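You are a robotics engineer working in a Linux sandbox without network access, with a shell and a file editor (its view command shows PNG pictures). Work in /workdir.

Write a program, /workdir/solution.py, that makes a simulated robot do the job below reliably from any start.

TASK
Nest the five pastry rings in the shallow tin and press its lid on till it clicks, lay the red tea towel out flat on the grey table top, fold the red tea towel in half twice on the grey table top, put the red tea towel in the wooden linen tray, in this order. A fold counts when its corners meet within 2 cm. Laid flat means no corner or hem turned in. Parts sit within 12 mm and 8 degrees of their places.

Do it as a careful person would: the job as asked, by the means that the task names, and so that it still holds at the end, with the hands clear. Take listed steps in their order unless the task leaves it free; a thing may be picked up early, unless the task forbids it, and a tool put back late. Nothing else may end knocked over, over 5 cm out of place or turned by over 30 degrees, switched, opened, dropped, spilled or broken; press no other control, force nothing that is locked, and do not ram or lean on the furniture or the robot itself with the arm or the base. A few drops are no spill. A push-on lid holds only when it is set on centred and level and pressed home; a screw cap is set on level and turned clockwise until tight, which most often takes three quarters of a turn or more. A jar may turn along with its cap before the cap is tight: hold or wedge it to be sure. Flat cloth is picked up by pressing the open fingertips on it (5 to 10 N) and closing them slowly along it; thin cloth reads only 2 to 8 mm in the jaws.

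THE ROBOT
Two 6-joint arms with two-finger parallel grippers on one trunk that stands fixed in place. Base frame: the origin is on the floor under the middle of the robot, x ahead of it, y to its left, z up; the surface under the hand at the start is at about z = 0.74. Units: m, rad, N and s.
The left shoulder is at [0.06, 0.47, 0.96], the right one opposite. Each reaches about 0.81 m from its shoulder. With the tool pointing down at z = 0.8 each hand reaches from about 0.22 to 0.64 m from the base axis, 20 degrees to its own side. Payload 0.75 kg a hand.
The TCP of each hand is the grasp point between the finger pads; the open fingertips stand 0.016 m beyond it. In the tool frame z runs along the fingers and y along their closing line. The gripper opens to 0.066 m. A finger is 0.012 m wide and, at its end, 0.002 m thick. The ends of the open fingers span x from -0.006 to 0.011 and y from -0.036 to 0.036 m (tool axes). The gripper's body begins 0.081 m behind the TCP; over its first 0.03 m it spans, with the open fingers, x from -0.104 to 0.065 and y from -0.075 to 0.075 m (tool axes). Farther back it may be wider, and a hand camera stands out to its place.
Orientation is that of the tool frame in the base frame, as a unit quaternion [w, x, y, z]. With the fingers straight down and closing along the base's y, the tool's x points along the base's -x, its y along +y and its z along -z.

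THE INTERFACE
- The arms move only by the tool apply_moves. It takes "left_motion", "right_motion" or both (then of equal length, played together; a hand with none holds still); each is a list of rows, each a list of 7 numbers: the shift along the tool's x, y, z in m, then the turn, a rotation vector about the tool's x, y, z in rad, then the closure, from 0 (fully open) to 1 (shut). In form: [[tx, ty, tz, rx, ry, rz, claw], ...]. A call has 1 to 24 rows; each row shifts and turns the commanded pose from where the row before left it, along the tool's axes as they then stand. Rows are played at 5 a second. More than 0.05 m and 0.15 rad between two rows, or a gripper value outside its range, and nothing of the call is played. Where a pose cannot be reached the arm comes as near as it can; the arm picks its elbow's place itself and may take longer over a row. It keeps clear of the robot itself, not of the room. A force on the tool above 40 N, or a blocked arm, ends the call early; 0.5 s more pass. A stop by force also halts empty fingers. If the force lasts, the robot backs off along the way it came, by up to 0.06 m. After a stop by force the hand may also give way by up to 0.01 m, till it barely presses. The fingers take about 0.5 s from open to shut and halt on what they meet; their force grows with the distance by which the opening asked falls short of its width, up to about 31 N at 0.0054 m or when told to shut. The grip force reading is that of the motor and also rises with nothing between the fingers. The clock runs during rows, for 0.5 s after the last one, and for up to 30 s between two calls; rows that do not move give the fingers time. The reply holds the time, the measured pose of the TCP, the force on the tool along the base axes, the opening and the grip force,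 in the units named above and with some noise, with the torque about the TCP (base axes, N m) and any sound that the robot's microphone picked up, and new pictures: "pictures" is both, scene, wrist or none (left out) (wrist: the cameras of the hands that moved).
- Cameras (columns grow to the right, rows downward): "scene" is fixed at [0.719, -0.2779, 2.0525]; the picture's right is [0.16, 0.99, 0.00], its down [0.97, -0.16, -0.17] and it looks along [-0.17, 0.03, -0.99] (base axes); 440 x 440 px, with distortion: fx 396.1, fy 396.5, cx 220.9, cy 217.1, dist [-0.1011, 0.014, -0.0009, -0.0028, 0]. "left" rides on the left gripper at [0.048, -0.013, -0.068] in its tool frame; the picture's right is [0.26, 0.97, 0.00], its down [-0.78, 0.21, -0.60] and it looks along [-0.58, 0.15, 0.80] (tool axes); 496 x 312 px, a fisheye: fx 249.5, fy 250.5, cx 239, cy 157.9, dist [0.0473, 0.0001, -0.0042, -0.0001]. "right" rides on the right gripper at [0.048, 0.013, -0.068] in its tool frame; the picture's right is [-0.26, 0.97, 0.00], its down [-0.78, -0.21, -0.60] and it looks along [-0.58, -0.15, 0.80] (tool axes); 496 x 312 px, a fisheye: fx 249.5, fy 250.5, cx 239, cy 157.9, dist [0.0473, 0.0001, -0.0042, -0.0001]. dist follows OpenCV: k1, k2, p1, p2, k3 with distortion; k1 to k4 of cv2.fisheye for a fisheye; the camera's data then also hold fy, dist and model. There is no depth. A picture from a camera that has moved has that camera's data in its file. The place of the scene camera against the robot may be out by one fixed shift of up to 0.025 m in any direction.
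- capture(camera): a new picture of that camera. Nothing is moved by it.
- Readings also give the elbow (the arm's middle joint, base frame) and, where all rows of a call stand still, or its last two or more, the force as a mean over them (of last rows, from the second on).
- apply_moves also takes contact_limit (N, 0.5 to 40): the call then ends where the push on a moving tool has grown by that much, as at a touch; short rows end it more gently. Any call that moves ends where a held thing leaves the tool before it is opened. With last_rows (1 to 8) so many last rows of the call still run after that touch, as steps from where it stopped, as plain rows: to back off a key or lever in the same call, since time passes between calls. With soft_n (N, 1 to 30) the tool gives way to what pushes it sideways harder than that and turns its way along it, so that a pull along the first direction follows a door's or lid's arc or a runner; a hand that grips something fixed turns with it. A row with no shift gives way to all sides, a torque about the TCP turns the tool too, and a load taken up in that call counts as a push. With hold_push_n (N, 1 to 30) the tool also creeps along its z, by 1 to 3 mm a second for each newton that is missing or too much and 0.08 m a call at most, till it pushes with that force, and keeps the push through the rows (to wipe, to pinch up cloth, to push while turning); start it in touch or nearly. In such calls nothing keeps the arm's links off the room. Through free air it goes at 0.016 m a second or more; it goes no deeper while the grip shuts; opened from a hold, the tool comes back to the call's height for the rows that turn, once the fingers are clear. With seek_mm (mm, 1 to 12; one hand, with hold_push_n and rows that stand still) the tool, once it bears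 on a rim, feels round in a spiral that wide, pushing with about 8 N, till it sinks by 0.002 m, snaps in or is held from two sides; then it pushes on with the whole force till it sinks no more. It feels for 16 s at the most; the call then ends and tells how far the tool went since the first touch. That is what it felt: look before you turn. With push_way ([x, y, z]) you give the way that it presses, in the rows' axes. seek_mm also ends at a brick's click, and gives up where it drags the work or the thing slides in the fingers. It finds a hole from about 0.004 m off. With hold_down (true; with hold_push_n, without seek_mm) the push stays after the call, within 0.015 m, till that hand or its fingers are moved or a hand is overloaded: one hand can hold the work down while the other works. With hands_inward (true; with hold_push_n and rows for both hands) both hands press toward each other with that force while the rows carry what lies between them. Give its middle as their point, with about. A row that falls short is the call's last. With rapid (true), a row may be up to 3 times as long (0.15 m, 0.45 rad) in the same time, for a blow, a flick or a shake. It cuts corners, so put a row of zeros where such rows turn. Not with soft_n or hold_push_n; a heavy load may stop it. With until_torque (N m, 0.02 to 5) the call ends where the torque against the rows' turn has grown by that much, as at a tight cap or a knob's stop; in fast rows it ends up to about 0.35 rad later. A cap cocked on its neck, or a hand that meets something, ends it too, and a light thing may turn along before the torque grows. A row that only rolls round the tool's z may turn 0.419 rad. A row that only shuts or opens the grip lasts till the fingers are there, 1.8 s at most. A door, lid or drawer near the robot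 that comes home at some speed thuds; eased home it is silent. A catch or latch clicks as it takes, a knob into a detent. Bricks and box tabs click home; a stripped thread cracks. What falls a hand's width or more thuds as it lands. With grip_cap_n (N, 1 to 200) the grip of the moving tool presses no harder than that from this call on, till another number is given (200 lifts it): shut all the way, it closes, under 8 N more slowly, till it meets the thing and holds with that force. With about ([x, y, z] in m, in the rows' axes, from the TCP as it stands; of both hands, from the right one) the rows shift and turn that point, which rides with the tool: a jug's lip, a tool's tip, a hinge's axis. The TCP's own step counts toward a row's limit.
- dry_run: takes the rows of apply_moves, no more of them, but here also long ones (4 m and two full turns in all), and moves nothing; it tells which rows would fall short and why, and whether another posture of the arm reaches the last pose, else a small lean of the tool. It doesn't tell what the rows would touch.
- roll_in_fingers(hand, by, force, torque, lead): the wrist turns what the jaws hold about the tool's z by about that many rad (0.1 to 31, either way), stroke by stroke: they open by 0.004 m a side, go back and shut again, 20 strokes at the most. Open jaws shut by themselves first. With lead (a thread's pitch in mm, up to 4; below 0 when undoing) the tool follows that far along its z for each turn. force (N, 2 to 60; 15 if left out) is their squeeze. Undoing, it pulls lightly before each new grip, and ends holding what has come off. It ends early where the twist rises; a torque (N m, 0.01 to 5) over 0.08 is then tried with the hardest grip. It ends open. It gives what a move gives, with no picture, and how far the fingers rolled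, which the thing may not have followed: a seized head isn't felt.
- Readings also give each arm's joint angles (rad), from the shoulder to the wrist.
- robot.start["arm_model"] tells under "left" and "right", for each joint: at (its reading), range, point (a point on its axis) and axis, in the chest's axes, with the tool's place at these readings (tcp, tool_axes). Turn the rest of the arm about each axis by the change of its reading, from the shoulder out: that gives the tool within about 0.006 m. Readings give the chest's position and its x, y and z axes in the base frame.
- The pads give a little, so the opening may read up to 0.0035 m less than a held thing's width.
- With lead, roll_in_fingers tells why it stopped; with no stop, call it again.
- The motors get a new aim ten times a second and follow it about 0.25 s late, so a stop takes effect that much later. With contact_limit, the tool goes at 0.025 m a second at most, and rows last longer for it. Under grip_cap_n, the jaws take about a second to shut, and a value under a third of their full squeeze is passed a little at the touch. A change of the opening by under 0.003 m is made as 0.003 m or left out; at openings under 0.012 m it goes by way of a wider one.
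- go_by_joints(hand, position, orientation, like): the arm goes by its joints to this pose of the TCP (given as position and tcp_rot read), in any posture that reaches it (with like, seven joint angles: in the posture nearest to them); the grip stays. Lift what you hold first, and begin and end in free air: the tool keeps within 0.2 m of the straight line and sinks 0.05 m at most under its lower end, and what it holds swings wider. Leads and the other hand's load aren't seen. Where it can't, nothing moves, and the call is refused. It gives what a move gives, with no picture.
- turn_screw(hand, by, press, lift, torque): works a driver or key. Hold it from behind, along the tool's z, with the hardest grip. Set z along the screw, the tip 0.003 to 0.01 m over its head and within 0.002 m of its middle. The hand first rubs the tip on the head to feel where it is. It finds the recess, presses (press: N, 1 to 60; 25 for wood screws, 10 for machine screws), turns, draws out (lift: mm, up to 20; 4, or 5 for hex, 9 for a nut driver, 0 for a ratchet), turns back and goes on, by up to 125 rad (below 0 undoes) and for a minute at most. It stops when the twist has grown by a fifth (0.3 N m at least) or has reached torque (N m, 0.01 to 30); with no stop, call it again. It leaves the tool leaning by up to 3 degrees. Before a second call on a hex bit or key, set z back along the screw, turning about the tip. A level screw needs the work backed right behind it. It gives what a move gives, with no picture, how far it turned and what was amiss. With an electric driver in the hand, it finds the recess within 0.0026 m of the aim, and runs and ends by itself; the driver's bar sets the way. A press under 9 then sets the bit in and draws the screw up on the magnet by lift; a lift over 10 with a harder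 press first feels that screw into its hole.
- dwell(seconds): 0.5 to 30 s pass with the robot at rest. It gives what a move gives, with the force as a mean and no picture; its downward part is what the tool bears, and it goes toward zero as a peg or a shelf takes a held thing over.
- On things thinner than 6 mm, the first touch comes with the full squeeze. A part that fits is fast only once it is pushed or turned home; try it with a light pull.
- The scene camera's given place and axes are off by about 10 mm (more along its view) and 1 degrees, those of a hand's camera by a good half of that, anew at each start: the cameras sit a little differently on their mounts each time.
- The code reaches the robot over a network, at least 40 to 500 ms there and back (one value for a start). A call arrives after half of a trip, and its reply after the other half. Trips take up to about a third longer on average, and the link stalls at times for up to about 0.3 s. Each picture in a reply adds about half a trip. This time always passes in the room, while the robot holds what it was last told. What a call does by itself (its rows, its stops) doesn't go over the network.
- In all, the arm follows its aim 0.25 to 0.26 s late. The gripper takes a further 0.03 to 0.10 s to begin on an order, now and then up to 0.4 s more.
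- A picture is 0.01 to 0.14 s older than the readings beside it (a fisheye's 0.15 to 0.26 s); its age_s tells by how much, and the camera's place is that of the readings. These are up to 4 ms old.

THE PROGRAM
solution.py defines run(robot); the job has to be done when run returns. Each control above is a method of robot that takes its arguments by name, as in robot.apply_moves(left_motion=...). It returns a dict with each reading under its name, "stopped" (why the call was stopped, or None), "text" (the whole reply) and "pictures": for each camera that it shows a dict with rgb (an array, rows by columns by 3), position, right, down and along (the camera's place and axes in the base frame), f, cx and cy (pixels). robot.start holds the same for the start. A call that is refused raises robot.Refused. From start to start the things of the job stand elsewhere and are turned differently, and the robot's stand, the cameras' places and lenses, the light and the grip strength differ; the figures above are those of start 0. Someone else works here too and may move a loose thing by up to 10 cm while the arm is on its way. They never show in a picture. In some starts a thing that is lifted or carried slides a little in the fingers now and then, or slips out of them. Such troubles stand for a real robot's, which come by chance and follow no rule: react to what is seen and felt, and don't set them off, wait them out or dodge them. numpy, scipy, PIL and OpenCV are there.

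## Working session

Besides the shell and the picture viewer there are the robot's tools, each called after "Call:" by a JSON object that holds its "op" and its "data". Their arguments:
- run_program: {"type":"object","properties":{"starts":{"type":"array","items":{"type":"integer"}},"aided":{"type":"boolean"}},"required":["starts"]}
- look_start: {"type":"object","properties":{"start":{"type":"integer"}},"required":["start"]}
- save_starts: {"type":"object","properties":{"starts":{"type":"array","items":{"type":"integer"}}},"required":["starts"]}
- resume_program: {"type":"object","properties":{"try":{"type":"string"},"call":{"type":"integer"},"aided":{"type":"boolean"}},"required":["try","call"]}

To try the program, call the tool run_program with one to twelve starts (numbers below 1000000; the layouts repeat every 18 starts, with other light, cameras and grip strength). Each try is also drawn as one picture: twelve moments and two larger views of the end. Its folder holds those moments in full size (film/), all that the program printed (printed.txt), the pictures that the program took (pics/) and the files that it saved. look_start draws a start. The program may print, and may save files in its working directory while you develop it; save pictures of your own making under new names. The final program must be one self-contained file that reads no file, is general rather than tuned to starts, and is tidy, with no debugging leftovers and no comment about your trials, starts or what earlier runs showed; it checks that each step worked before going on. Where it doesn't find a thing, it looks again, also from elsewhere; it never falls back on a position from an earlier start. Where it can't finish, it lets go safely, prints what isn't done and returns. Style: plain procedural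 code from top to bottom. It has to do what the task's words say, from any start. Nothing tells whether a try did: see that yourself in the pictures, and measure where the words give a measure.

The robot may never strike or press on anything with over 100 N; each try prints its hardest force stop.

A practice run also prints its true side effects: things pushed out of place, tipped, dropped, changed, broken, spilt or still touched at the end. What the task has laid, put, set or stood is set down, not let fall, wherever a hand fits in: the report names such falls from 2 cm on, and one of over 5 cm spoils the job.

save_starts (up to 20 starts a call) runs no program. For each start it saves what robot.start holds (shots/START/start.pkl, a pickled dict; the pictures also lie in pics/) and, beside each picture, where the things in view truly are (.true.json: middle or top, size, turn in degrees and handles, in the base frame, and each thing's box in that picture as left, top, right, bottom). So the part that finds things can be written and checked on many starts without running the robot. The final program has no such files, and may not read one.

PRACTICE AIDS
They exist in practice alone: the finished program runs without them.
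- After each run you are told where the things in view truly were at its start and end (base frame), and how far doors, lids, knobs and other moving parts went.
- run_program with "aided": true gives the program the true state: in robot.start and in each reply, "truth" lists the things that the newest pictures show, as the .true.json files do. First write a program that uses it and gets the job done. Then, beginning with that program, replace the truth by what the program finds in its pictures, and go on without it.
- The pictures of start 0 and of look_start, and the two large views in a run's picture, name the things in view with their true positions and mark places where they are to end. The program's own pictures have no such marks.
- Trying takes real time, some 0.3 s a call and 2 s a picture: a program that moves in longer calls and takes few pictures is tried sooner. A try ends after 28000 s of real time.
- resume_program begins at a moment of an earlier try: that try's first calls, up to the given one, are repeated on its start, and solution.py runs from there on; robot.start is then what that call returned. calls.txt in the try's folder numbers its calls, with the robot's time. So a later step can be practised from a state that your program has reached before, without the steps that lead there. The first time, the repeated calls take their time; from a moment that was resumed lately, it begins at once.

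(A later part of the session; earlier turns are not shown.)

Call:
{"op": "run_program", "data": {"starts": [36,37,38,39,40,41,43,44], "aided": true}}

```text
start 36: the program ran to its end; ended at 330 s after 174 calls; force stops 0; side effects: linen tray was pushed out of place; gingham is still touched; picture: runs/070_start36/film.png
truly, at the start (base frame, m): shallow tin middle [0.339, 0.064, 0.759], turned 12.0 degrees; purple pastry ring middle [0.43, 0.159, 0.767], turned 83.0 degrees; blue pastry ring middle [0.223, 0.054, 0.767], turned -85.0 degrees; green pastry ring middle [0.226, 0.109, 0.767], turned 100.0 degrees; yellow pastry ring middle [0.298, 0.187, 0.767], turned 65.0 degrees; red pastry ring middle [0.439, 0.094, 0.767], turned 114.0 degrees; deep tin lid middle [0.594, 0.084, 0.772], turned 84.0 degrees; red tea towel middle [0.387, -0.171, 0.757], its own corners [[0.265, -0.097, 0.77], [0.3, -0.291, 0.741], [0.528, -0.259, 0.755], [0.511, -0.104, 0.741]], 25% lying open; grey table top top [0.548, -0.173, 0.74], turned -90.0 degrees; linen tray top [0.399, -0.49, 0.746], turned -100.0 degrees; pastry board middle [0.311, 0.111, 0.746], turned -85.0 degrees; wooden linen tray middle [0.399, -0.49, 0.757], turned -100.0 degrees; wooden coaster middle [0.548, 0.128, 0.744], turned -83.0 degrees
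truly, at the end (base frame, m): shallow tin middle [0.339, 0.064, 0.759], turned 12.0 degrees; purple pastry ring middle [0.43, 0.159, 0.767], turned 83.0 degrees; blue pastry ring middle [0.223, 0.054, 0.767], turned -85.0 degrees; green pastry ring middle [0.226, 0.109, 0.767], turned 100.0 degrees; yellow pastry ring middle [0.298, 0.187, 0.767], turned 65.0 degrees; red pastry ring middle [0.439, 0.094, 0.767], turned 114.0 degrees; deep tin lid middle [0.594, 0.084, 0.772], turned 84.0 degrees; red tea towel middle [0.277, -0.18, 1.011], its own corners [[0.247, -0.044, 1.222], [0.252, -0.335, 1.215], [0.319, -0.347, 0.76], [0.319, -0.004, 0.77]], 16% lying open; grey table top top [0.548, -0.173, 0.74], turned -90.0 degrees; linen tray top [0.395, -0.548, 0.746], turned -97.0 degrees

start 37: the program ran to its end; ended at 277 s after 159 calls; force stops 0; side effects: pr ring4 is still touched; picture: runs/070_start37/film.png
truly, at the start (base frame, m): shallow tin middle [0.378, 0.142, 0.759], turned -90.0 degrees; purple pastry ring middle [0.481, 0.174, 0.767], turned -34.0 degrees; blue pastry ring middle [0.491, 0.275, 0.767], turned 20.0 degrees; green pastry ring middle [0.259, 0.188, 0.767], turned 95.0 degrees; yellow pastry ring middle [0.355, 0.245, 0.767], turned -156.0 degrees; red pastry ring middle [0.512, 0.09, 0.762], turned 91.0 degrees; deep tin lid middle [0.641, 0.168, 0.773], turned 68.0 degrees; red tea towel middle [0.437, -0.121, 0.757], its own corners [[0.315, -0.047, 0.77], [0.35, -0.241, 0.741], [0.578, -0.209, 0.755], [0.561, -0.054, 0.741]], 25% lying open; grey table top top [0.598, -0.123, 0.74], turned -90.0 degrees; linen tray top [0.438, -0.451, 0.746], turned -74.0 degrees; pastry board middle [0.378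, 0.187, 0.746], turned -90.0 degrees; wooden linen tray middle [0.438, -0.451, 0.757], turned -74.0 degrees
truly, at the end (base frame, m): shallow tin middle [0.375, 0.142, 0.759], turned -91.0 degrees; purple pastry ring middle [0.478, 0.173, 0.767], turned -35.0 degrees; blue pastry ring middle [0.489, 0.274, 0.767], turned 20.0 degrees; green pastry ring middle [0.257, 0.19, 0.767], turned 94.0 degrees; yellow pastry ring middle [0.353, 0.245, 0.767], turned -157.0 degrees; red pastry ring middle [0.496, 0.02, 0.919], turned 124.0 degrees; deep tin lid middle [0.641, 0.168, 0.773], turned 68.0 degrees; red tea towel middle [0.388, -0.065, 0.746], its own corners [[0.273, 0.091, 0.745], [0.296, -0.229, 0.743], [0.295, -0.249, 0.741], [0.306, 0.092, 0.741]], 44% lying open; grey table top top [0.598, -0.123, 0.74], turned -90.0 degrees; linen tray top [0.443, -0.473, 0.746], turned -75.0 degrees; pastry board middle [0.375, 0.187, 0.746], turned -91.0 degrees; wooden coaster middle [0.585, 0.177, 0.744], turned -87.0 degrees; candle leaflet middle [0.887, 0.107, 0.873], turned -90.0 degrees; blue washing tub middle [0.618, 0.392, 0.772], turned -90.0 degrees

start 38: the program ran to its end; ended at 223 s after 123 calls; force stops 0; side effects: none; picture: runs/070_start38/film.png
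truly, at the start (base frame, m): shallow tin middle [0.259, 0.143, 0.759], turned 101.0 degrees; purple pastry ring middle [0.431, 0.162, 0.767], turned -24.0 degrees; blue pastry ring middle [0.413, 0.212, 0.767], turned 146.0 degrees; green pastry ring middle [0.266, 0.226, 0.767], turned 68.0 degrees; yellow pastry ring middle [0.345, 0.186, 0.767], turned -91.0 degrees; red pastry ring middle [0.366, 0.052, 0.767], turned 147.0 degrees; deep tin lid middle [0.546, 0.066, 0.773], turned -76.0 degrees; red tea towel middle [0.387, -0.171, 0.757], its own corners [[0.265, -0.097, 0.77], [0.3, -0.291, 0.741], [0.528, -0.259, 0.755], [0.511, -0.104, 0.741]], 25% lying open; grey table top top [0.548, -0.173, 0.74], turned -90.0 degrees; linen tray top [0.385, -0.451, 0.746], turned -92.0 degrees; pastry board middle [0.339, 0.131, 0.746], turned -91.0 degrees; wooden coaster middle [0.554, 0.122, 0.744], turned -100.0 degrees; wooden linen tray middle [0.385, -0.451, 0.757], turned -92.0 degrees; blue washing tub middle [0.568, 0.342, 0.772], turned -90.0 degrees
truly, at the end (base frame, m): shallow tin middle [0.259, 0.143, 0.759], turned 101.0 degrees; purple pastry ring middle [0.431, 0.162, 0.767], turned -24.0 degrees; blue pastry ring middle [0.413, 0.212, 0.767], turned 146.0 degrees; green pastry ring middle [0.266, 0.226, 0.767], turned 68.0 degrees; yellow pastry ring middle [0.345, 0.186, 0.767], turned -91.0 degrees; red pastry ring middle [0.386, 0.07, 0.767], turned 168.0 degrees; deep tin lid middle [0.546, 0.066, 0.773], turned -76.0 degrees; red tea towel middle [0.404, -0.142, 0.744], its own corners [[0.295, 0.024, 0.747], [0.316, -0.302, 0.743], [0.295, -0.319, 0.741], [0.297, 0.033, 0.741]], 48% lying open; grey table top top [0.548, -0.173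, 0.74], turned -90.0 degrees; linen tray top [0.384, -0.496, 0.746], turned -90.0 degrees; wooden coaster middle [0.554, 0.122, 0.744], turned -100.0 degrees; pastry board middle [0.339, 0.131, 0.746], turned -91.0 degrees; blue washing tub middle [0.568, 0.342, 0.772], turned -90.0 degrees; candle leaflet middle [0.837, 0.057, 0.873], turned -90.0 degrees; wooden linen tray middle [0.384, -0.496, 0.757], turned -90.0 degrees

start 39: the program ran to its end; ended at 331 s after 157 calls; force stops 0; side effects: linen tray was pushed out of place; gingham is still touched; picture: runs/070_start39/film.png
truly, at the start (base frame, m): shallow tin middle [0.328, 0.092, 0.759], turned -90.0 degrees; purple pastry ring middle [0.382, 0.162, 0.767], turned -27.0 degrees; blue pastry ring middle [0.212, 0.119, 0.767], turned -48.0 degrees; green pastry ring middle [0.258, 0.227, 0.767], turned -80.0 degrees; yellow pastry ring middle [0.219, 0.047, 0.767], turned -6.0 degrees; red pastry ring middle [0.341, 0.226, 0.767], turned 83.0 degrees; deep tin lid middle [0.55, 0.166, 0.773], turned -95.0 degrees; red tea towel middle [0.387, -0.171, 0.757], its own corners [[0.265, -0.097, 0.77], [0.3, -0.291, 0.741], [0.526, -0.248, 0.761], [0.511, -0.104, 0.741]], 24% lying open; grey table top top [0.548, -0.173, 0.74], turned -90.0 degrees; linen tray top [0.4, -0.418, 0.746], turned -78.0 degrees; pastry board middle [0.328, 0.137, 0.746], turned -90.0 degrees; wooden linen tray middle [0.4, -0.418, 0.757], turned -78.0 degrees; wooden coaster middle [0.588, 0.133, 0.744], turned -73.0 degrees; blue washing tub middle [0.568, 0.342, 0.772], turned -90.0 degrees
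truly, at the end (base frame, m): shallow tin middle [0.331, 0.109, 0.759], turned -95.0 degrees; purple pastry ring middle [0.39, 0.174, 0.767], turned -31.0 degrees; blue pastry ring middle [0.217, 0.145, 0.767], turned -52.0 degrees; green pastry ring middle [0.271, 0.249, 0.767], turned -84.0 degrees; yellow pastry ring middle [0.197, 0.054, 0.764], turned -3.0 degrees; red pastry ring middle [0.354, 0.241, 0.767], turned 79.0 degrees; deep tin lid middle [0.55, 0.166, 0.773], turned -95.0 degrees; red tea towel middle [0.393, -0.142, 0.744], its own corners [[0.284, 0.03, 0.742], [0.286, -0.307, 0.743], [0.288, -0.32, 0.741], [0.285, 0.033, 0.741]], 49% lying open; grey table top top [0.548, -0.173, 0.74], turned -90.0 degrees; linen tray top [0.413, -0.517, 0.746], turned -82.0 degrees; wooden coaster middle [0.588, 0.133, 0.744], turned -73.0 degrees; pastry board middle [0.334, 0.154, 0.746], turned -95.0 degrees; blue washing tub middle [0.568, 0.342, 0.772], turned -90.0 degrees; candle leaflet middle [0.837, 0.057, 0.873], turned -90.0 degrees

start 40: the program ran to its end; ended at 306 s after 173 calls; force stops 0; side effects: gingham is still touched; picture: runs/070_start40/film.png
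truly, at the start (base frame, m): shallow tin middle [0.366, 0.131, 0.759], turned -87.0 degrees; purple pastry ring middle [0.309, 0.199, 0.767], turned -61.0 degrees; blue pastry ring middle [0.534, 0.192, 0.756], turned -86.0 degrees; green pastry ring middle [0.241, 0.251, 0.767], turned 44.0 degrees; yellow pastry ring middle [0.401, 0.253, 0.767], turned -49.0 degrees; red pastry ring middle [0.449, 0.093, 0.767], turned -174.0 degrees; deep tin lid middle [0.62, 0.172, 0.775], turned 9.0 degrees; red tea towel middle [0.437, -0.121, 0.757], its own corners [[0.315, -0.047, 0.77], [0.35, -0.241, 0.741], [0.578, -0.209, 0.755], [0.561, -0.054, 0.741]], 25% lying open; grey table top top [0.598, -0.123, 0.74], turned -90.0 degrees; linen tray top [0.462, -0.46, 0.746], turned -82.0 degrees
truly, at the end (base frame, m): shallow tin middle [0.364, 0.12, 0.759], turned -83.0 degrees; purple pastry ring middle [0.303, 0.184, 0.767], turned -57.0 degrees; blue pastry ring middle [0.534, 0.192, 0.756], turned -86.0 degrees; green pastry ring middle [0.232, 0.233, 0.767], turned 48.0 degrees; yellow pastry ring middle [0.392, 0.244, 0.767], turned -45.0 degrees; red pastry ring middle [0.446, 0.093, 0.767], turned -175.0 degrees; deep tin lid middle [0.62, 0.172, 0.775], turned 9.0 degrees; red tea towel middle [0.366, -0.096, 0.806], its own corners [[0.284, -0.029, 1.05], [0.202, -0.123, 0.741], [0.294, -0.276, 0.741], [0.295, 0.059, 0.743]], 37% lying open; grey table top top [0.598, -0.123, 0.74], turned -90.0 degrees; linen tray top [0.465, -0.472, 0.746], turned -82.0 degrees; pastry board middle [0.359, 0.164, 0.746], turned -83.0 degrees; wooden coaster middle [0.612, 0.156, 0.744], turned -58.0 degrees

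start 41: the program ran to its end; ended at 265 s after 150 calls; force stops 0; side effects: linen tray was pushed out of place; picture: runs/070_start41/film.png
truly, at the start (base frame, m): shallow tin middle [0.338, 0.166, 0.759], turned -108.0 degrees; purple pastry ring middle [0.456, 0.371, 0.752], turned 179.0 degrees; blue pastry ring middle [0.243, 0.141, 0.761], turned 46.0 degrees; green pastry ring middle [0.257, 0.271, 0.767], turned -37.0 degrees; yellow pastry ring middle [0.371, 0.332, 0.767], turned -79.0 degrees; red pastry ring middle [0.486, 0.227, 0.767], turned -75.0 degrees; deep tin lid middle [0.625, 0.229, 0.771], turned 159.0 degrees; red tea towel middle [0.437, -0.071, 0.757], its own corners [[0.315, 0.003, 0.77], [0.35, -0.191, 0.741], [0.578, -0.159, 0.755], [0.561, -0.004, 0.741]], 25% lying open; grey table top top [0.598, -0.073, 0.74], turned -90.0 degrees; linen tray top [0.438, -0.357, 0.746], turned -74.0 degrees; pastry board middle [0.376, 0.244, 0.746], turned -92.0 degrees; wooden coaster middle [0.585, 0.176, 0.744], turned -92.0 degrees; wooden linen tray middle [0.438, -0.357, 0.757], turned -74.0 degrees; blue washing tub middle [0.618, 0.442, 0.772], turned -90.0 degrees
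truly, at the end (base frame, m): shallow tin middle [0.338, 0.166, 0.759], turned -108.0 degrees; purple pastry ring middle [0.456, 0.371, 0.752], turned 179.0 degrees; blue pastry ring middle [0.243, 0.141, 0.761], turned 46.0 degrees; green pastry ring middle [0.257, 0.271, 0.767], turned -37.0 degrees; yellow pastry ring middle [0.371, 0.332, 0.767], turned -79.0 degrees; red pastry ring middle [0.486, 0.227, 0.767], turned -75.0 degrees; deep tin lid middle [0.625, 0.229, 0.771], turned 159.0 degrees; red tea towel middle [0.43, -0.088, 0.744], its own corners [[0.348, 0.085, 0.741], [0.31, -0.229, 0.743], [0.295, -0.24, 0.741], [0.363, 0.101, 0.741]], 48% lying open; grey table top top [0.598, -0.073, 0.74], turned -90.0 degrees; wooden coaster middle [0.585, 0.176, 0.744], turned -92.0 degrees; pastry board middle [0.376, 0.244, 0.746], turned -92.0 degrees; candle leaflet middle [0.887, 0.157, 0.873], turned -90.0 degrees; blue washing tub middle [0.618, 0.442, 0.772], turned -90.0 degrees

start 43: the program ran to its end; ended at 258 s after 136 calls; force stops 0; side effects: none; picture: runs/070_start43/film.png
truly, at the start (base frame, m): shallow tin middle [0.401, 0.094, 0.759], turned -3.0 degrees; purple pastry ring middle [0.465, 0.269, 0.767], turned 14.0 degrees; blue pastry ring middle [0.29, 0.167, 0.767], turned -96.0 degrees; green pastry ring middle [0.25, 0.262, 0.767], turned -18.0 degrees; yellow pastry ring middle [0.323, 0.269, 0.767], turned -131.0 degrees; red pastry ring middle [0.487, 0.156, 0.767], turned 73.0 degrees; deep tin lid middle [0.595, 0.187, 0.775], turned 37.0 degrees; red tea towel middle [0.437, -0.121, 0.757], its own corners [[0.315, -0.047, 0.77], [0.35, -0.241, 0.741], [0.578, -0.209, 0.755], [0.561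, -0.054, 0.741]], 25% lying open; grey table top top [0.598, -0.123, 0.74], turned -90.0 degrees; linen tray top [0.422, -0.475, 0.746], turned -81.0 degrees; pastry board middle [0.378, 0.187, 0.746], turned -90.0 degrees; wooden linen tray middle [0.422, -0.475, 0.757], turned -81.0 degrees; wooden coaster middle [0.614, 0.172, 0.744], turned -68.0 degrees
truly, at the end (base frame, m): shallow tin middle [0.401, 0.094, 0.759], turned -3.0 degrees; purple pastry ring middle [0.465, 0.269, 0.767], turned 14.0 degrees; blue pastry ring middle [0.29, 0.167, 0.767], turned -96.0 degrees; green pastry ring middle [0.25, 0.262, 0.767], turned -18.0 degrees; yellow pastry ring middle [0.323, 0.269, 0.767], turned -131.0 degrees; red pastry ring middle [0.487, 0.156, 0.767], turned 73.0 degrees; deep tin lid middle [0.595, 0.187, 0.775], turned 37.0 degrees; red tea towel middle [0.401, -0.115, 0.743], its own corners [[0.308, 0.061, 0.744], [0.27, -0.272, 0.741], [0.287, -0.288, 0.741], [0.302, 0.064, 0.743]], 49% lying open; grey table top top [0.598, -0.123, 0.74], turned -90.0 degrees; linen tray top [0.427, -0.506, 0.746], turned -82.0 degrees; wooden coaster middle [0.614, 0.172, 0.744], turned -68.0 degrees; pastry board middle [0.378, 0.187, 0.746], turned -90.0 degrees; blue washing tub middle [0.632, 0.391, 0.772], turned -90.0 degrees; candle leaflet middle [0.887, 0.107, 0.873], turned -90.0 degrees

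start 44: the program ran to its end; ended at 332 s after 164 calls; force stops 0; side effects: none; picture: runs/070_start44/film.png
truly, at the start (base frame, m): shallow tin middle [0.366, 0.179, 0.759], turned -88.0 degrees; purple pastry ring middle [0.493, 0.307, 0.767], turned 92.0 degrees; blue pastry ring middle [0.278, 0.152, 0.767], turned 23.0 degrees; green pastry ring middle [0.437, 0.336, 0.762], turned 56.0 degrees; yellow pastry ring middle [0.27, 0.272, 0.767], turned -86.0 degrees; red pastry ring middle [0.499, 0.171, 0.767], turned -44.0 degrees; deep tin lid middle [0.632, 0.175, 0.773], turned -2.0 degrees; red tea towel middle [0.437, -0.071, 0.757], its own corners [[0.315, 0.003, 0.77], [0.35, -0.191, 0.741], [0.578, -0.159, 0.755], [0.561, -0.004, 0.741]], 25% lying open; grey table top top [0.598, -0.073, 0.74], turned -90.0 degrees; linen tray top [0.421, -0.427, 0.746], turned -108.0 degrees; pastry board middle [0.364, 0.224, 0.746], turned -88.0 degrees; wooden coaster middle [0.572, 0.179, 0.744], turned -100.0 degrees
truly, at the end (base frame, m): shallow tin middle [0.366, 0.179, 0.759], turned -88.0 degrees; purple pastry ring middle [0.493, 0.307, 0.767], turned 92.0 degrees; blue pastry ring middle [0.278, 0.152, 0.767], turned 23.0 degrees; green pastry ring middle [0.437, 0.336, 0.762], turned 56.0 degrees; yellow pastry ring middle [0.27, 0.272, 0.767], turned -86.0 degrees; red pastry ring middle [0.499, 0.171, 0.767], turned -44.0 degrees; deep tin lid middle [0.632, 0.175, 0.773], turned -2.0 degrees; red tea towel middle [0.387, -0.065, 0.743], its own corners [[0.266, 0.1, 0.741], [0.287, -0.227, 0.744], [0.28, -0.238, 0.741], [0.289, 0.115, 0.743]], 51% lying open; grey table top top [0.598, -0.073, 0.74], turned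 -90.0 degrees; linen tray top [0.413, -0.464, 0.746], turned -106.0 degrees; pastry board middle [0.364, 0.224, 0.746], turned -88.0 degrees; wooden linen tray middle [0.413, -0.464, 0.757], turned -106.0 degrees; wooden coaster middle [0.572, 0.179, 0.744], turned -100.0 degrees
```

```bash
cd /workdir; for s in 36 37 38 39; do echo "== $s"; cut -c1-260 runs/070_start$s/out.txt; done
```

```text
== 36
[11.7] tray (array([ 0.403, -0.489,  0.775]), np.float64(-9.0))
[11.7] lane -0.18829912462790602 overlap 0.04929246796211356
[28.2] tray (array([ 0.4  , -0.546,  0.775]), np.float64(-7.5))
[28.2] lane -0.18829912462790602 overlap -0.011623590716089538
[71.8] corners {'left': (array([ 0.2196, -0.0406]), -55, np.float64(0.96)), 'right': (array([ 0.2269, -0.3365]), 54, np.float64(0.97))}
[83.1] steps {'left': np.float64(0.9), 'right': np.float64(-0.2)} off [array([ 2.8, -6.3,  1. ]), array([ 6.7,  6. , -0.7])]
[94.7] pinched [('left', 0.0, 25.4), ('right', 0.0021, 31.9)]
[97.7] corners {'left': (array([ 0.2213, -0.0376]), -62, np.float64(0.94))}
[110.2] steps {'left': np.float64(0.0)} off [array([ 1.5, -5.7,  0.5])]
[117.5] pinched [('left', 0.0019, 32.0)]
[127.4] swung far 0.620 towel [[0.504, -0.034, 0.997], [0.493, -0.34, 1.01], [0.687, -0.348, 0.743], [0.664, -0.018, 0.741]] open 0.41 top 1.03
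[140.4] spare 0.016 towel [[0.214, -0.012, 0.741], [0.233, -0.349, 0.741], [0.7, -0.35, 0.743], [0.657, -0.013, 0.741]] open 0.9 top 0.762
[165.0] flat near 0.225 towel [[0.213, 0.0, 0.741], [0.222, -0.349, 0.743], [0.7, -0.35, 0.743], [0.657, -0.013, 0.741]] open 0.93 top 0.762
[165.0] flat? [[0.217, -0.001], [0.225, -0.349], [0.704, -0.35], [0.662, -0.013]] sides [0.348 0.479 0.339 0.445] filled [1. 1. 1. 1.] area 0.92 scores [0.85 0.91 0.94 0.95]
[168.9] corners {'left': (array([0.2159, 0.0011]), -41, np.float64(0.86)), 'right': (array([ 0.224 , -0.3484]), 44, np.float64(0.97))}
[181.2] corners {'left': (array([0.2297, 0.0043]), -45, np.float64(0.92)), 'right': (array([ 0.2237, -0.3445]), 44, np.float64(0.97))}
[194.4] steps {'left': np.float64(-0.3), 'right': np.float64(-0.4)} off [array([ 3.4, -6.8, -1.3]), array([ 3.4,  1.4, -0.8])]
[203.7] pinched [('left', 0.0022, 31.8), ('right', 0.002, 32.4)]
[213.0] swung far 0.620 towel [[0.501, -0.046, 1.006], [0.494, -0.341, 1.007], [0.721, -0.376, 0.743], [0.72, -0.026, 0.741]] open 0.49 top 1.029
[226.4] spare 0.014 towel [[0.22, -0.01, 0.741], [0.218, -0.35, 0.741], [0.716, -0.37, 0.743], [0.719, -0.018, 0.741]] open 1.0 top 0.757
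[249.9] flat near 0.225 towel [[0.213, -0.002, 0.741], [0.206, -0.349, 0.743], [0.716, -0.37, 0.743], [0.719, -0.018, 0.741]] open 1.0 top 0.753
[249.9] flat? [[0.215, -0.004], [0.209, -0.349], [0.721, -0.371], [0.725, -0.02]] sides [0.345 0.512 0.352 0.51 ] filled [1. 1. 1. 1.] area 1.01 scores [0.89 0.93 0.94 0.95]
[249.9] MARK flat 249.9
[253.9] corners {'left': (array([ 0.2158, -0.0005]), -44, np.float64(0.94)), 'right': (array([ 0.2093, -0.35  ]), 40, np.float64(0.97))}
[266.9] corners {'left': (array([0.2327, 0.    ]), -46, np.float64(0.96)), 'right': (array([ 0.2265, -0.3506]), 42, np.float64(0.97))}
[279.9] steps {'left': np.float64(-0.1), 'right': np.float64(0.1)} off [array([ 2.2, -5.8, -1.2]), array([ 4. ,  2.5, -0.8])]
[287.6] pinched [('left', 0.0, 24.8), ('right', 0.0021, 31.8)]
[291.0] corners {'left': (array([ 0.2159, -0.0138]), -46, np.float64(0.95))}
[302.7] corners {'left': (array([ 0.225 , -0.0167]), -46, np.float64(0.95))}
[315.8] steps {'left': np.float64(-0.2)} off [array([ 2.9, -7.3, -0.9])]
[324.6] pinched [('left', 0.0023, 32.2)]
[330.1]    ^^^^^^^^^^^^^^^^^^^
  File "solution.py", line 1655, in carry
    reply = travel(holding_poses(dense, half), **{'speed': 0.2, **options})
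  File "solution.py", line 246, in travel
    reply = play(paths, {h: [c] * count for h, c in (claws or {}).items()}, **options)
  File "solution.py", line 191, in play
    reply = call('apply_moves', **motions, **options)
  File "solution.py", line 1877, in call
    if S['reading']['clock'] > S.get('limit', 1e9): raise RuntimeError('time limit')
                                                    ^^^^^^^^^^^^^^^^^^^^^^^^^^^^^^^^
RuntimeError: time limit

[330.1] saved state at call 168 clock 330.1
== 37
[12.8] tray (array([ 0.436, -0.456,  0.775]), np.float64(15.0))
[12.8] lane -0.10599999999999975 overlap 0.014569595085007547
[28.6] tray (array([ 0.442, -0.477,  0.775]), np.float64(15.0))
[28.6] lane -0.10599999999999975 overlap -0.006430404914992471
[70.6] corners {'left': (array([0.2232, 0.0306]), -45, np.float64(0.94)), 'right': (array([ 0.2243, -0.2508]), 39, np.float64(0.96))}
[82.6] steps {'left': np.float64(-0.3), 'right': np.float64(-0.1)} off [array([ 3.1, -3. , -1.9]), array([ 3.8,  3.7, -0.6])]
[89.5] a move fell short: stopped in row 5 (left hand): the held thing left the tool; the commanded pose is now the measured one
[89.5] pinched [('left', 0.0, 26.1), ('right', 0.0021, 33.1)]
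[93.6] corners {'left': (array([0.2216, 0.0342]), -46, np.float64(0.95))}
[106.2] steps {'left': np.float64(0.1)} off [array([ 1.5, -1.5, -1.1])]
[112.8] pinched [('left', 0.0018, 33.8)]
[121.6] swung far 0.643 towel [[0.52, 0.057, 1.006], [0.52, -0.253, 1.007], [0.761, -0.259, 0.744], [0.748, 0.091, 0.742]] open 0.5 top 1.032
[134.1] spare 0.016 towel [[0.233, 0.07, 0.741], [0.247, -0.267, 0.741], [0.749, -0.257, 0.745], [0.735, 0.094, 0.744]] open 0.97 top 0.759
[157.0] flat near 0.243 towel [[0.229, 0.077, 0.741], [0.242, -0.271, 0.744], [0.749, -0.257, 0.745], [0.735, 0.094, 0.744]] open 0.98 top 0.759
[157.0] flat? [[0.23, 0.073], [0.24, -0.275], [0.749, -0.264], [0.743, 0.088]] sides [0.348 0.509 0.352 0.513] filled [1. 1. 1. 1.] area 1.02 scores [0.93 0.92 0.92 0.94]
[157.0] MARK flat 157.0
[160.8] corners {'left': (array([0.2314, 0.0742]), -40, np.float64(0.94)), 'right': (array([ 0.241 , -0.2741]), 45, np.float64(0.97))}
[173.9] steps {'left': np.float64(-0.2), 'right': np.float64(0.1)} off [array([ 1.9, -1.2, -2.3]), array([ 1.7,  1.2, -0.8])]
[181.1] pinched [('left', 0.0, 25.9), ('right', 0.0021, 32.6)]
[184.7] corners {'left': (array([0.2255, 0.0661]), -40, np.float64(0.94))}
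[196.1] steps {'left': np.float64(0.1)} off [array([ 0.6, -2.4, -2.2])]
[200.9] pinched [('left', 0.0, 26.2)]
[204.5] corners {'left': (array([0.2217, 0.0641]), -41, np.float64(0.92))}
[217.7] steps {'left': np.float64(-0.2)} off [array([ 3.5, -4.7, -1.9])]
[224.8] pinched [('left', 0.0018, 32.5)]
[232.2] hang A-D [-17, -27, 438] B-C [-54, 11, 454] C [308, -262, 761] D [278, 84, 771] top 1.238 open 0.12 spread 557
[238.3] near A-D [31, -29, 87] B-C [39, 6, 85] C [301, -261, 741] D [310, 91, 741] top 0.855 open 0.46 spread 358
[238.3] below {'left': (array([0.313 , 0.0831, 0.743 ]), np.float64(-47.50507590907988), np.float64(0.6402665547312592)), 'right': (array([ 0.2998, -0.2649,  0.743 ]), np.float64(41.177981249497265), np.float64(0.7257280594083326))}
[241.4] over A-D [20, -14, 14] B-C [13, 21, 12] C [301, -261, 741] D [310, 91, 741] top 0.787 open 0.46 spread 352
[245.4] fold 1 A-D [11, 1, 12] B-C [2, 19, 2] C [301, -261, 741] D [310, 91, 741] top 0.788 open 0.46 spread 354
[248.7] MARK fold1 248.7
[251.6] a move fell short: stopped in row 10 (right hand): the arm was blocked (hand on the other arm); the commanded pose is now the measured one
[251.6] corners 2 {'left': (array([0.5634, 0.0949, 0.748 ]), np.float64(-157.55089913048724), np.float64(0.8781493939739079)), 'right': (array([0.2989, 0.0814, 0.743 ]), np.float64(-22.10109955894331), np.float64(0.672354244408838))}
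[255.6] a move fell short: stopped in row 8 (right hand): the arm was blocked (hand on the other arm); the commanded pose is now the measured one
[257.6] a move fell short: stopped in row 8 (right hand): the arm was blocked (hand on the other arm); the commanded pose is now the measured one
[259.8] a move fell short: stopped in row 8 (right hand): the arm was blocked (hand on the other arm); the commanded pose is now the measured one
[266.1] steps {'left': np.float64(-0.0), 'right': np.float64(-0.2)} off [array([ -9.5, -10.8,  -0.9]), array([ 6.1, 14.4, 16.2])]
[267.9]  scrape left 0.0378 pin moved -4.8 up -0.4 -0.7 3.1
[267.9]  scrape right 0.0369 pin moved -3.9 up -0.3 -0.2 2.6
[269.5]  scrape left 0.0222 pin moved -6.7 up -0.5 -0.7 -1.2
[269.5]  scrape right 0.0228 pin moved -0.6 up 0.0 0.1 2.0
[271.0]  scrape left 0.0108 pin moved -4.6 up -0.1 -0.4 1.9
[271.0]  scrape right 0.0075 pin moved -1.2 up -0.0 0.1 1.7
[274.1] scraped [('left', 0.0027, 33.0), ('right', 0.0, 22.7)]
[274.1] scraped A-D [-33, -1, 4] B-C [1, 20, 2] C [295, -249, 741] D [306, 92, 741] top 0.775 open 0.44 spread 341
[274.1] half 0.08878417963111719
[276.5] a move fell short: ['row 8 (row 8: the arm would meet the other arm; short by 0.024 m and 0.017 rad)']
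[276.5] econd_fold
    carry([(middle[0], middle[1] - 0.04, TABLE + 0.15, -90), (middle[0], middle[1] - 0.08, TABLE + 0.41, -85),
    ~~~~~^^^^^^^^^^^^^^^^^^^^^^^^^^^^^^^^^^^^^^^^^^^^^^^^^^^^^^^^^^^^^^^^^^^^^^^^^^^^^^^^^^^^^^^^^^^^^^^^^^^^^
           (0.33, y, TABLE + 0.41, 0), (x, y, TABLE + 0.38, 0), (x, y, TABLE + 0.35, 0)], half, rest=14)
           ^^^^^^^^^^^^^^^^^^^^^^^^^^^^^^^^^^^^^^^^^^^^^^^^^^^^^^^^^^^^^^^^^^^^^^^^^^^^^^^^^^^^^^^^^^^^^
  File "solution.py", line 1657, in carry
    raise Trouble('the towel slipped out of the fingers')
<run_path>.Trouble: the towel slipped out of the fingers

[276.5] saved state at call 145 clock 276.5
== 38
[12.6] tray (array([ 0.391, -0.447,  0.775]), np.float64(-1.5))
[12.6] lane -0.15399999999999978 overlap 0.03640553345916103
[28.1] tray (array([ 0.391, -0.492,  0.775]), np.float64(0.0))
[28.1] lane -0.15399999999999978 overlap -0.0129999999999999
[71.0] corners {'left': (array([ 0.2184, -0.0118]), -48, np.float64(0.97)), 'right': (array([ 0.2197, -0.3021]), 45, np.float64(0.96))}
[83.8] steps {'left': np.float64(-0.1), 'right': np.float64(0.5)} off [array([ 3.7, -4.2, -0.1]), array([4.1, 3. , 2. ])]
[91.3] pinched [('left', 0.0018, 33.1), ('right', 0.0021, 32.5)]
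[101.7] swung far 0.625 towel [[0.507, 0.0, 1.004], [0.49, -0.307, 1.001], [0.719, -0.314, 0.741], [0.716, 0.037, 0.744]] open 0.48 top 1.031
[113.5] spare 0.022 towel [[0.206, 0.01, 0.741], [0.226, -0.325, 0.741], [0.725, -0.315, 0.741], [0.712, 0.036, 0.744]] open 0.99 top 0.753
[137.9] flat near 0.225 towel [[0.202, 0.021, 0.741], [0.215, -0.328, 0.743], [0.725, -0.315, 0.741], [0.712, 0.036, 0.744]] open 1.0 top 0.747
[137.9] flat? [[0.209, 0.022], [0.221, -0.327], [0.733, -0.311], [0.725, 0.043]] sides [0.349 0.513 0.353 0.517] filled [1. 1. 1. 1.] area 1.04 scores [0.94 0.91 0.93 0.94]
[137.9] MARK flat 137.9
[141.9] corners {'left': (array([0.208 , 0.0211]), -38, np.float64(0.96)), 'right': (array([ 0.223 , -0.3256]), 45, np.float64(0.97))}
[155.4] corners {'left': (array([0.2312, 0.0274]), -44, np.float64(0.95)), 'right': (array([ 0.2191, -0.3183]), 42, np.float64(0.97))}
[168.2] steps {'left': np.float64(0.2), 'right': np.float64(0.5)} off [array([ 4.4, -6.1, -1.1]), array([2.9, 3.7, 2.3])]
[175.3] pinched [('left', 0.0019, 32.6), ('right', 0.0019, 33.2)]
[183.2] hang A-D [-11, -19, 443] B-C [-30, 9, 450] C [279, -323, 768] D [258, 26, 774] top 1.243 open 0.1 spread 559
[189.5] near A-D [41, -22, 91] B-C [43, 7, 91] C [295, -319, 741] D [297, 32, 741] top 0.857 open 0.47 spread 358
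[189.5] below {'left': (array([0.3013, 0.0309, 0.743 ]), np.float64(-42.85581540035549), np.float64(0.8762487309880742)), 'right': (array([ 0.3011, -0.3168,  0.743 ]), np.float64(42.2333133040678), np.float64(0.7411540835550936))}
[192.7] over A-D [17, -11, 19] B-C [17, 19, 16] C [295, -318, 741] D [297, 32, 741] top 0.782 open 0.47 spread 350
[196.5] fold 1 A-D [-2, -9, 6] B-C [21, 17, 2] C [295, -319, 741] D [297, 33, 741] top 0.779 open 0.48 spread 352
[199.9] MARK fold1 199.9
[203.0] a move fell short: stopped in row 11 (right hand): the arm was blocked (hand on the other arm); the commanded pose is now the measured one
[203.0] corners 2 {'left': (array([0.5268, 0.0309, 0.748 ]), np.float64(-134.2357329228545), np.float64(0.8257691110576039)), 'right': (array([0.3032, 0.0497, 0.743 ]), np.float64(-53.03691373686402), np.float64(0.7614061837199452))}
[204.9] a move fell short: ['row 3 (row 3: the arm would meet the other arm; short by 0.007 m and 0.052 rad)']
[206.2] a move fell short: stopped in row 4 (right hand): the arm was blocked (hand on the other arm); the commanded pose is now the measured one
[208.0] a move fell short: ['row 5 (row 5: the arm would meet the other arm; short by 0.007 m and 0.017 rad)']
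[209.1] a move fell short: stopped in row 3 (right hand): the arm was blocked (hand on the other arm); the commanded pose is now the measured one
[212.9] steps {'left': np.float64(2.1), 'right': np.float64(-6.1)} off [array([-3.2, 16.7, 48. ]), array([ 89.7, -88.4,  17.3])]
[214.3]  scrape left 0.037 pin moved -6.3 up -0.6 -0.9 0.1
[214.3]  scrape right 0.037 pin moved 0.6 up -0.8 0.7 -3.7
[216.1]  scrape left 0.0222 pin moved -1.3 up 0.0 -0.1 0.0
[216.1]  scrape right 0.023 pin moved -0.1 up -1.5 1.6 -3.7
[217.8]  scrape left 0.0078 pin moved -1.8 up 2.6 1.4 0.4
[217.8]  scrape right 0.0082 pin moved 0.7 up -3.2 1.5 -4.8
[221.0] scraped [('left', 0.0, 25.2), ('right', 0.0, 25.3)]
[221.0] scraped A-D [-2, -9, 6] B-C [21, 17, 2] C [295, -319, 741] D [297, 33, 741] top 0.779 open 0.48 spread 352
[221.0] half 0.05947617772260324
[222.5] a move fell short: ['row 3 (row 3: the arm would meet the other arm; short by 0.002 m and 0.07 rad)', 'row 3 (row 3: the arm would meet the other arm; short by 0.003 m and 0.052 rad)']
[222.5] econd_fold
    carry([(middle[0], middle[1] - 0.04, TABLE + 0.15, -90), (middle[0], middle[1] - 0.08, TABLE + 0.41, -85),
    ~~~~~^^^^^^^^^^^^^^^^^^^^^^^^^^^^^^^^^^^^^^^^^^^^^^^^^^^^^^^^^^^^^^^^^^^^^^^^^^^^^^^^^^^^^^^^^^^^^^^^^^^^^
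           (0.33, y, TABLE + 0.41, 0), (x, y, TABLE + 0.38, 0), (x, y, TABLE + 0.35, 0)], half, rest=14)
           ^^^^^^^^^^^^^^^^^^^^^^^^^^^^^^^^^^^^^^^^^^^^^^^^^^^^^^^^^^^^^^^^^^^^^^^^^^^^^^^^^^^^^^^^^^^^^
  File "solution.py", line 1657, in carry
    raise Trouble('the towel slipped out of the fingers')
<run_path>.Trouble: the towel slipped out of the fingers

[222.5] saved state at call 107 clock 222.5
== 39
[13.1] tray (array([ 0.403, -0.417,  0.775]), np.float64(12.0))
[13.1] lane -0.15099999999999977 overlap 0.09150417553441403
[31.6] tray (array([ 0.418, -0.516,  0.775]), np.float64(7.5))
[31.6] lane -0.15099999999999977 overlap -0.01892271534399581
[80.5] corners {'left': (array([ 0.2235, -0.0095]), -51, np.float64(0.97)), 'right': (array([ 0.2208, -0.3033]), 49, np.float64(0.96))}
[96.1] steps {'left': np.float64(0.2), 'right': np.float64(0.1)} off [array([ 2.5, -6. , -0.3]), array([ 6.5,  2.6, -0.2])]
[103.8] pinched [('left', 0.0, 16.2), ('right', 0.0022, 21.2)]
[107.3] corners {'left': (array([ 0.2224, -0.0039]), -57, np.float64(0.93))}
[120.5] steps {'left': np.float64(0.3)} off [array([ 2.6, -5.6,  0.2])]
[128.1] pinched [('left', 0.0022, 20.9)]
[138.2] swung far 0.625 towel [[0.508, -0.005, 1.001], [0.502, -0.303, 1.009], [0.701, -0.29, 0.741], [0.716, 0.027, 0.75]] open 0.45 top 1.03
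[156.5] spare 0.020 towel [[0.204, 0.013, 0.741], [0.226, -0.319, 0.741], [0.69, -0.3, 0.741], [0.707, 0.029, 0.751]] open 0.95 top 0.767
[185.0] flat near 0.225 towel [[0.203, 0.026, 0.741], [0.217, -0.322, 0.744], [0.69, -0.3, 0.741], [0.708, 0.029, 0.751]] open 0.96 top 0.767
[185.0] flat? [[0.205, 0.025], [0.219, -0.322], [0.716, -0.304], [0.719, 0.034]] sides [0.347 0.497 0.338 0.514] filled [1. 1. 1. 1.] area 0.99 scores [0.87 0.98 0.9  0.92]
[185.0] MARK flat 185.0
[189.7] corners {'left': (array([0.2053, 0.0259]), -38, np.float64(0.92)), 'right': (array([ 0.2191, -0.3221]), 45, np.float64(0.97))}
[205.7] corners {'left': (array([0.2297, 0.0313]), -44, np.float64(0.91)), 'right': (array([ 0.217 , -0.3157]), 42, np.float64(0.97))}
[221.0] corners {'left': (array([0.2248, 0.0279]), -42, np.float64(0.89)), 'right': (array([ 0.232 , -0.3166]), 45, np.float64(0.97))}
[236.6] steps {'left': np.float64(-0.2), 'right': np.float64(0.2)} off [array([ 2.3, -3.6, -0.8]), array([ 2.5,  0.9, -1.1])]
[244.8] pinched [('left', 0.0, 16.4), ('right', 0.0022, 21.7)]
[248.4] corners {'left': (array([0.2099, 0.0166]), -43, np.float64(0.96))}
[261.9] corners {'left': (array([0.2194, 0.0146]), -43, np.float64(0.95))}
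[275.3] steps {'left': np.float64(0.2)} off [array([ 3.2, -8.2, -0.2])]
[283.7] pinched [('left', 0.0025, 21.2)]
[291.8] hang A-D [-25, -27, 437] B-C [-31, 17, 449] C [283, -317, 766] D [270, 31, 774] top 1.238 open 0.11 spread 552
[299.1] near A-D [49, -23, 96] B-C [53, 22, 90] C [288, -322, 741] D [287, 31, 741] top 0.863 open 0.48 spread 353
[299.1] below {'left': (array([0.2869, 0.0307, 0.743 ]), np.float64(-42.026388625905646), np.float64(0.858909346938203)), 'right': (array([ 0.2928, -0.3212,  0.743 ]), np.float64(48.215925253614344), np.float64(0.9073003022634912))}
[303.2] over A-D [11, -17, 18] B-C [22, 27, 15] C [288, -322, 741] D [287, 31, 741] top 0.786 open 0.48 spread 353
[307.8] fold 1 A-D [-1, -3, 1] B-C [-1, 13, 2] C [288, -322, 741] D [286, 31, 741] top 0.772 open 0.48 spread 353
[311.7] MARK fold1 311.7
[315.2] a move fell short: stopped in row 11 (right hand): the arm was blocked (hand on the other arm); the commanded pose is now the measured one
[315.2] corners 2 {'left': (array([0.5168, 0.0267, 0.748 ]), np.float64(-135.81471099317605), np.float64(0.8771641217034813)), 'right': (array([0.2949, 0.0439, 0.743 ]), np.float64(-67.25160972671067), np.float64(0.70895981884369))}
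[318.2] a move fell short: stopped in row 6 (right hand): the arm was blocked (hand on the other arm); the commanded pose is now the measured one
[320.4] a move fell short: stopped in row 8 (right hand): the arm was blocked (hand on the other arm); the commanded pose is now the measured one
[322.7] a move fell short: stopped in row 8 (right hand): the arm was blocked (hand on the other arm); the commanded pose is now the measured one
[325.4] a move fell short: stopped in row 9 (right hand): the arm was blocked (hand on the other arm); the commanded pose is now the measured one
[329.5] steps {'left': np.float64(0.4), 'right': np.float64(-2.6)} off [array([ 2.9,  8.5, 18.1]), array([ 89.8, -71.7,   0.1])]
[331.1]  scrape left 0.0371 pin moved -4.0 up 0.9 0.8 -0.2
[331.1] ^^^^^^^^^^^^^^^^^^^^^^^^^^^
  File "solution.py", line 1635, in scrape
    S['pics'].append(look(h))
                     ~~~~^^^
  File "solution.py", line 461, in look
    return develop(place_view(raw_view(h, reply or {})))
                              ~~~~~~~~^^^^^^^^^^^^^^^^
  File "solution.py", line 407, in raw_view
    reply = call('capture', camera=h)
  File "solution.py", line 1877, in call
    if S['reading']['clock'] > S.get('limit', 1e9): raise RuntimeError('time limit')
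                                                    ^^^^^^^^^^^^^^^^^^^^^^^^^^^^^^^^
RuntimeError: time limit

[331.1] saved state at call 148 clock 331.1
```

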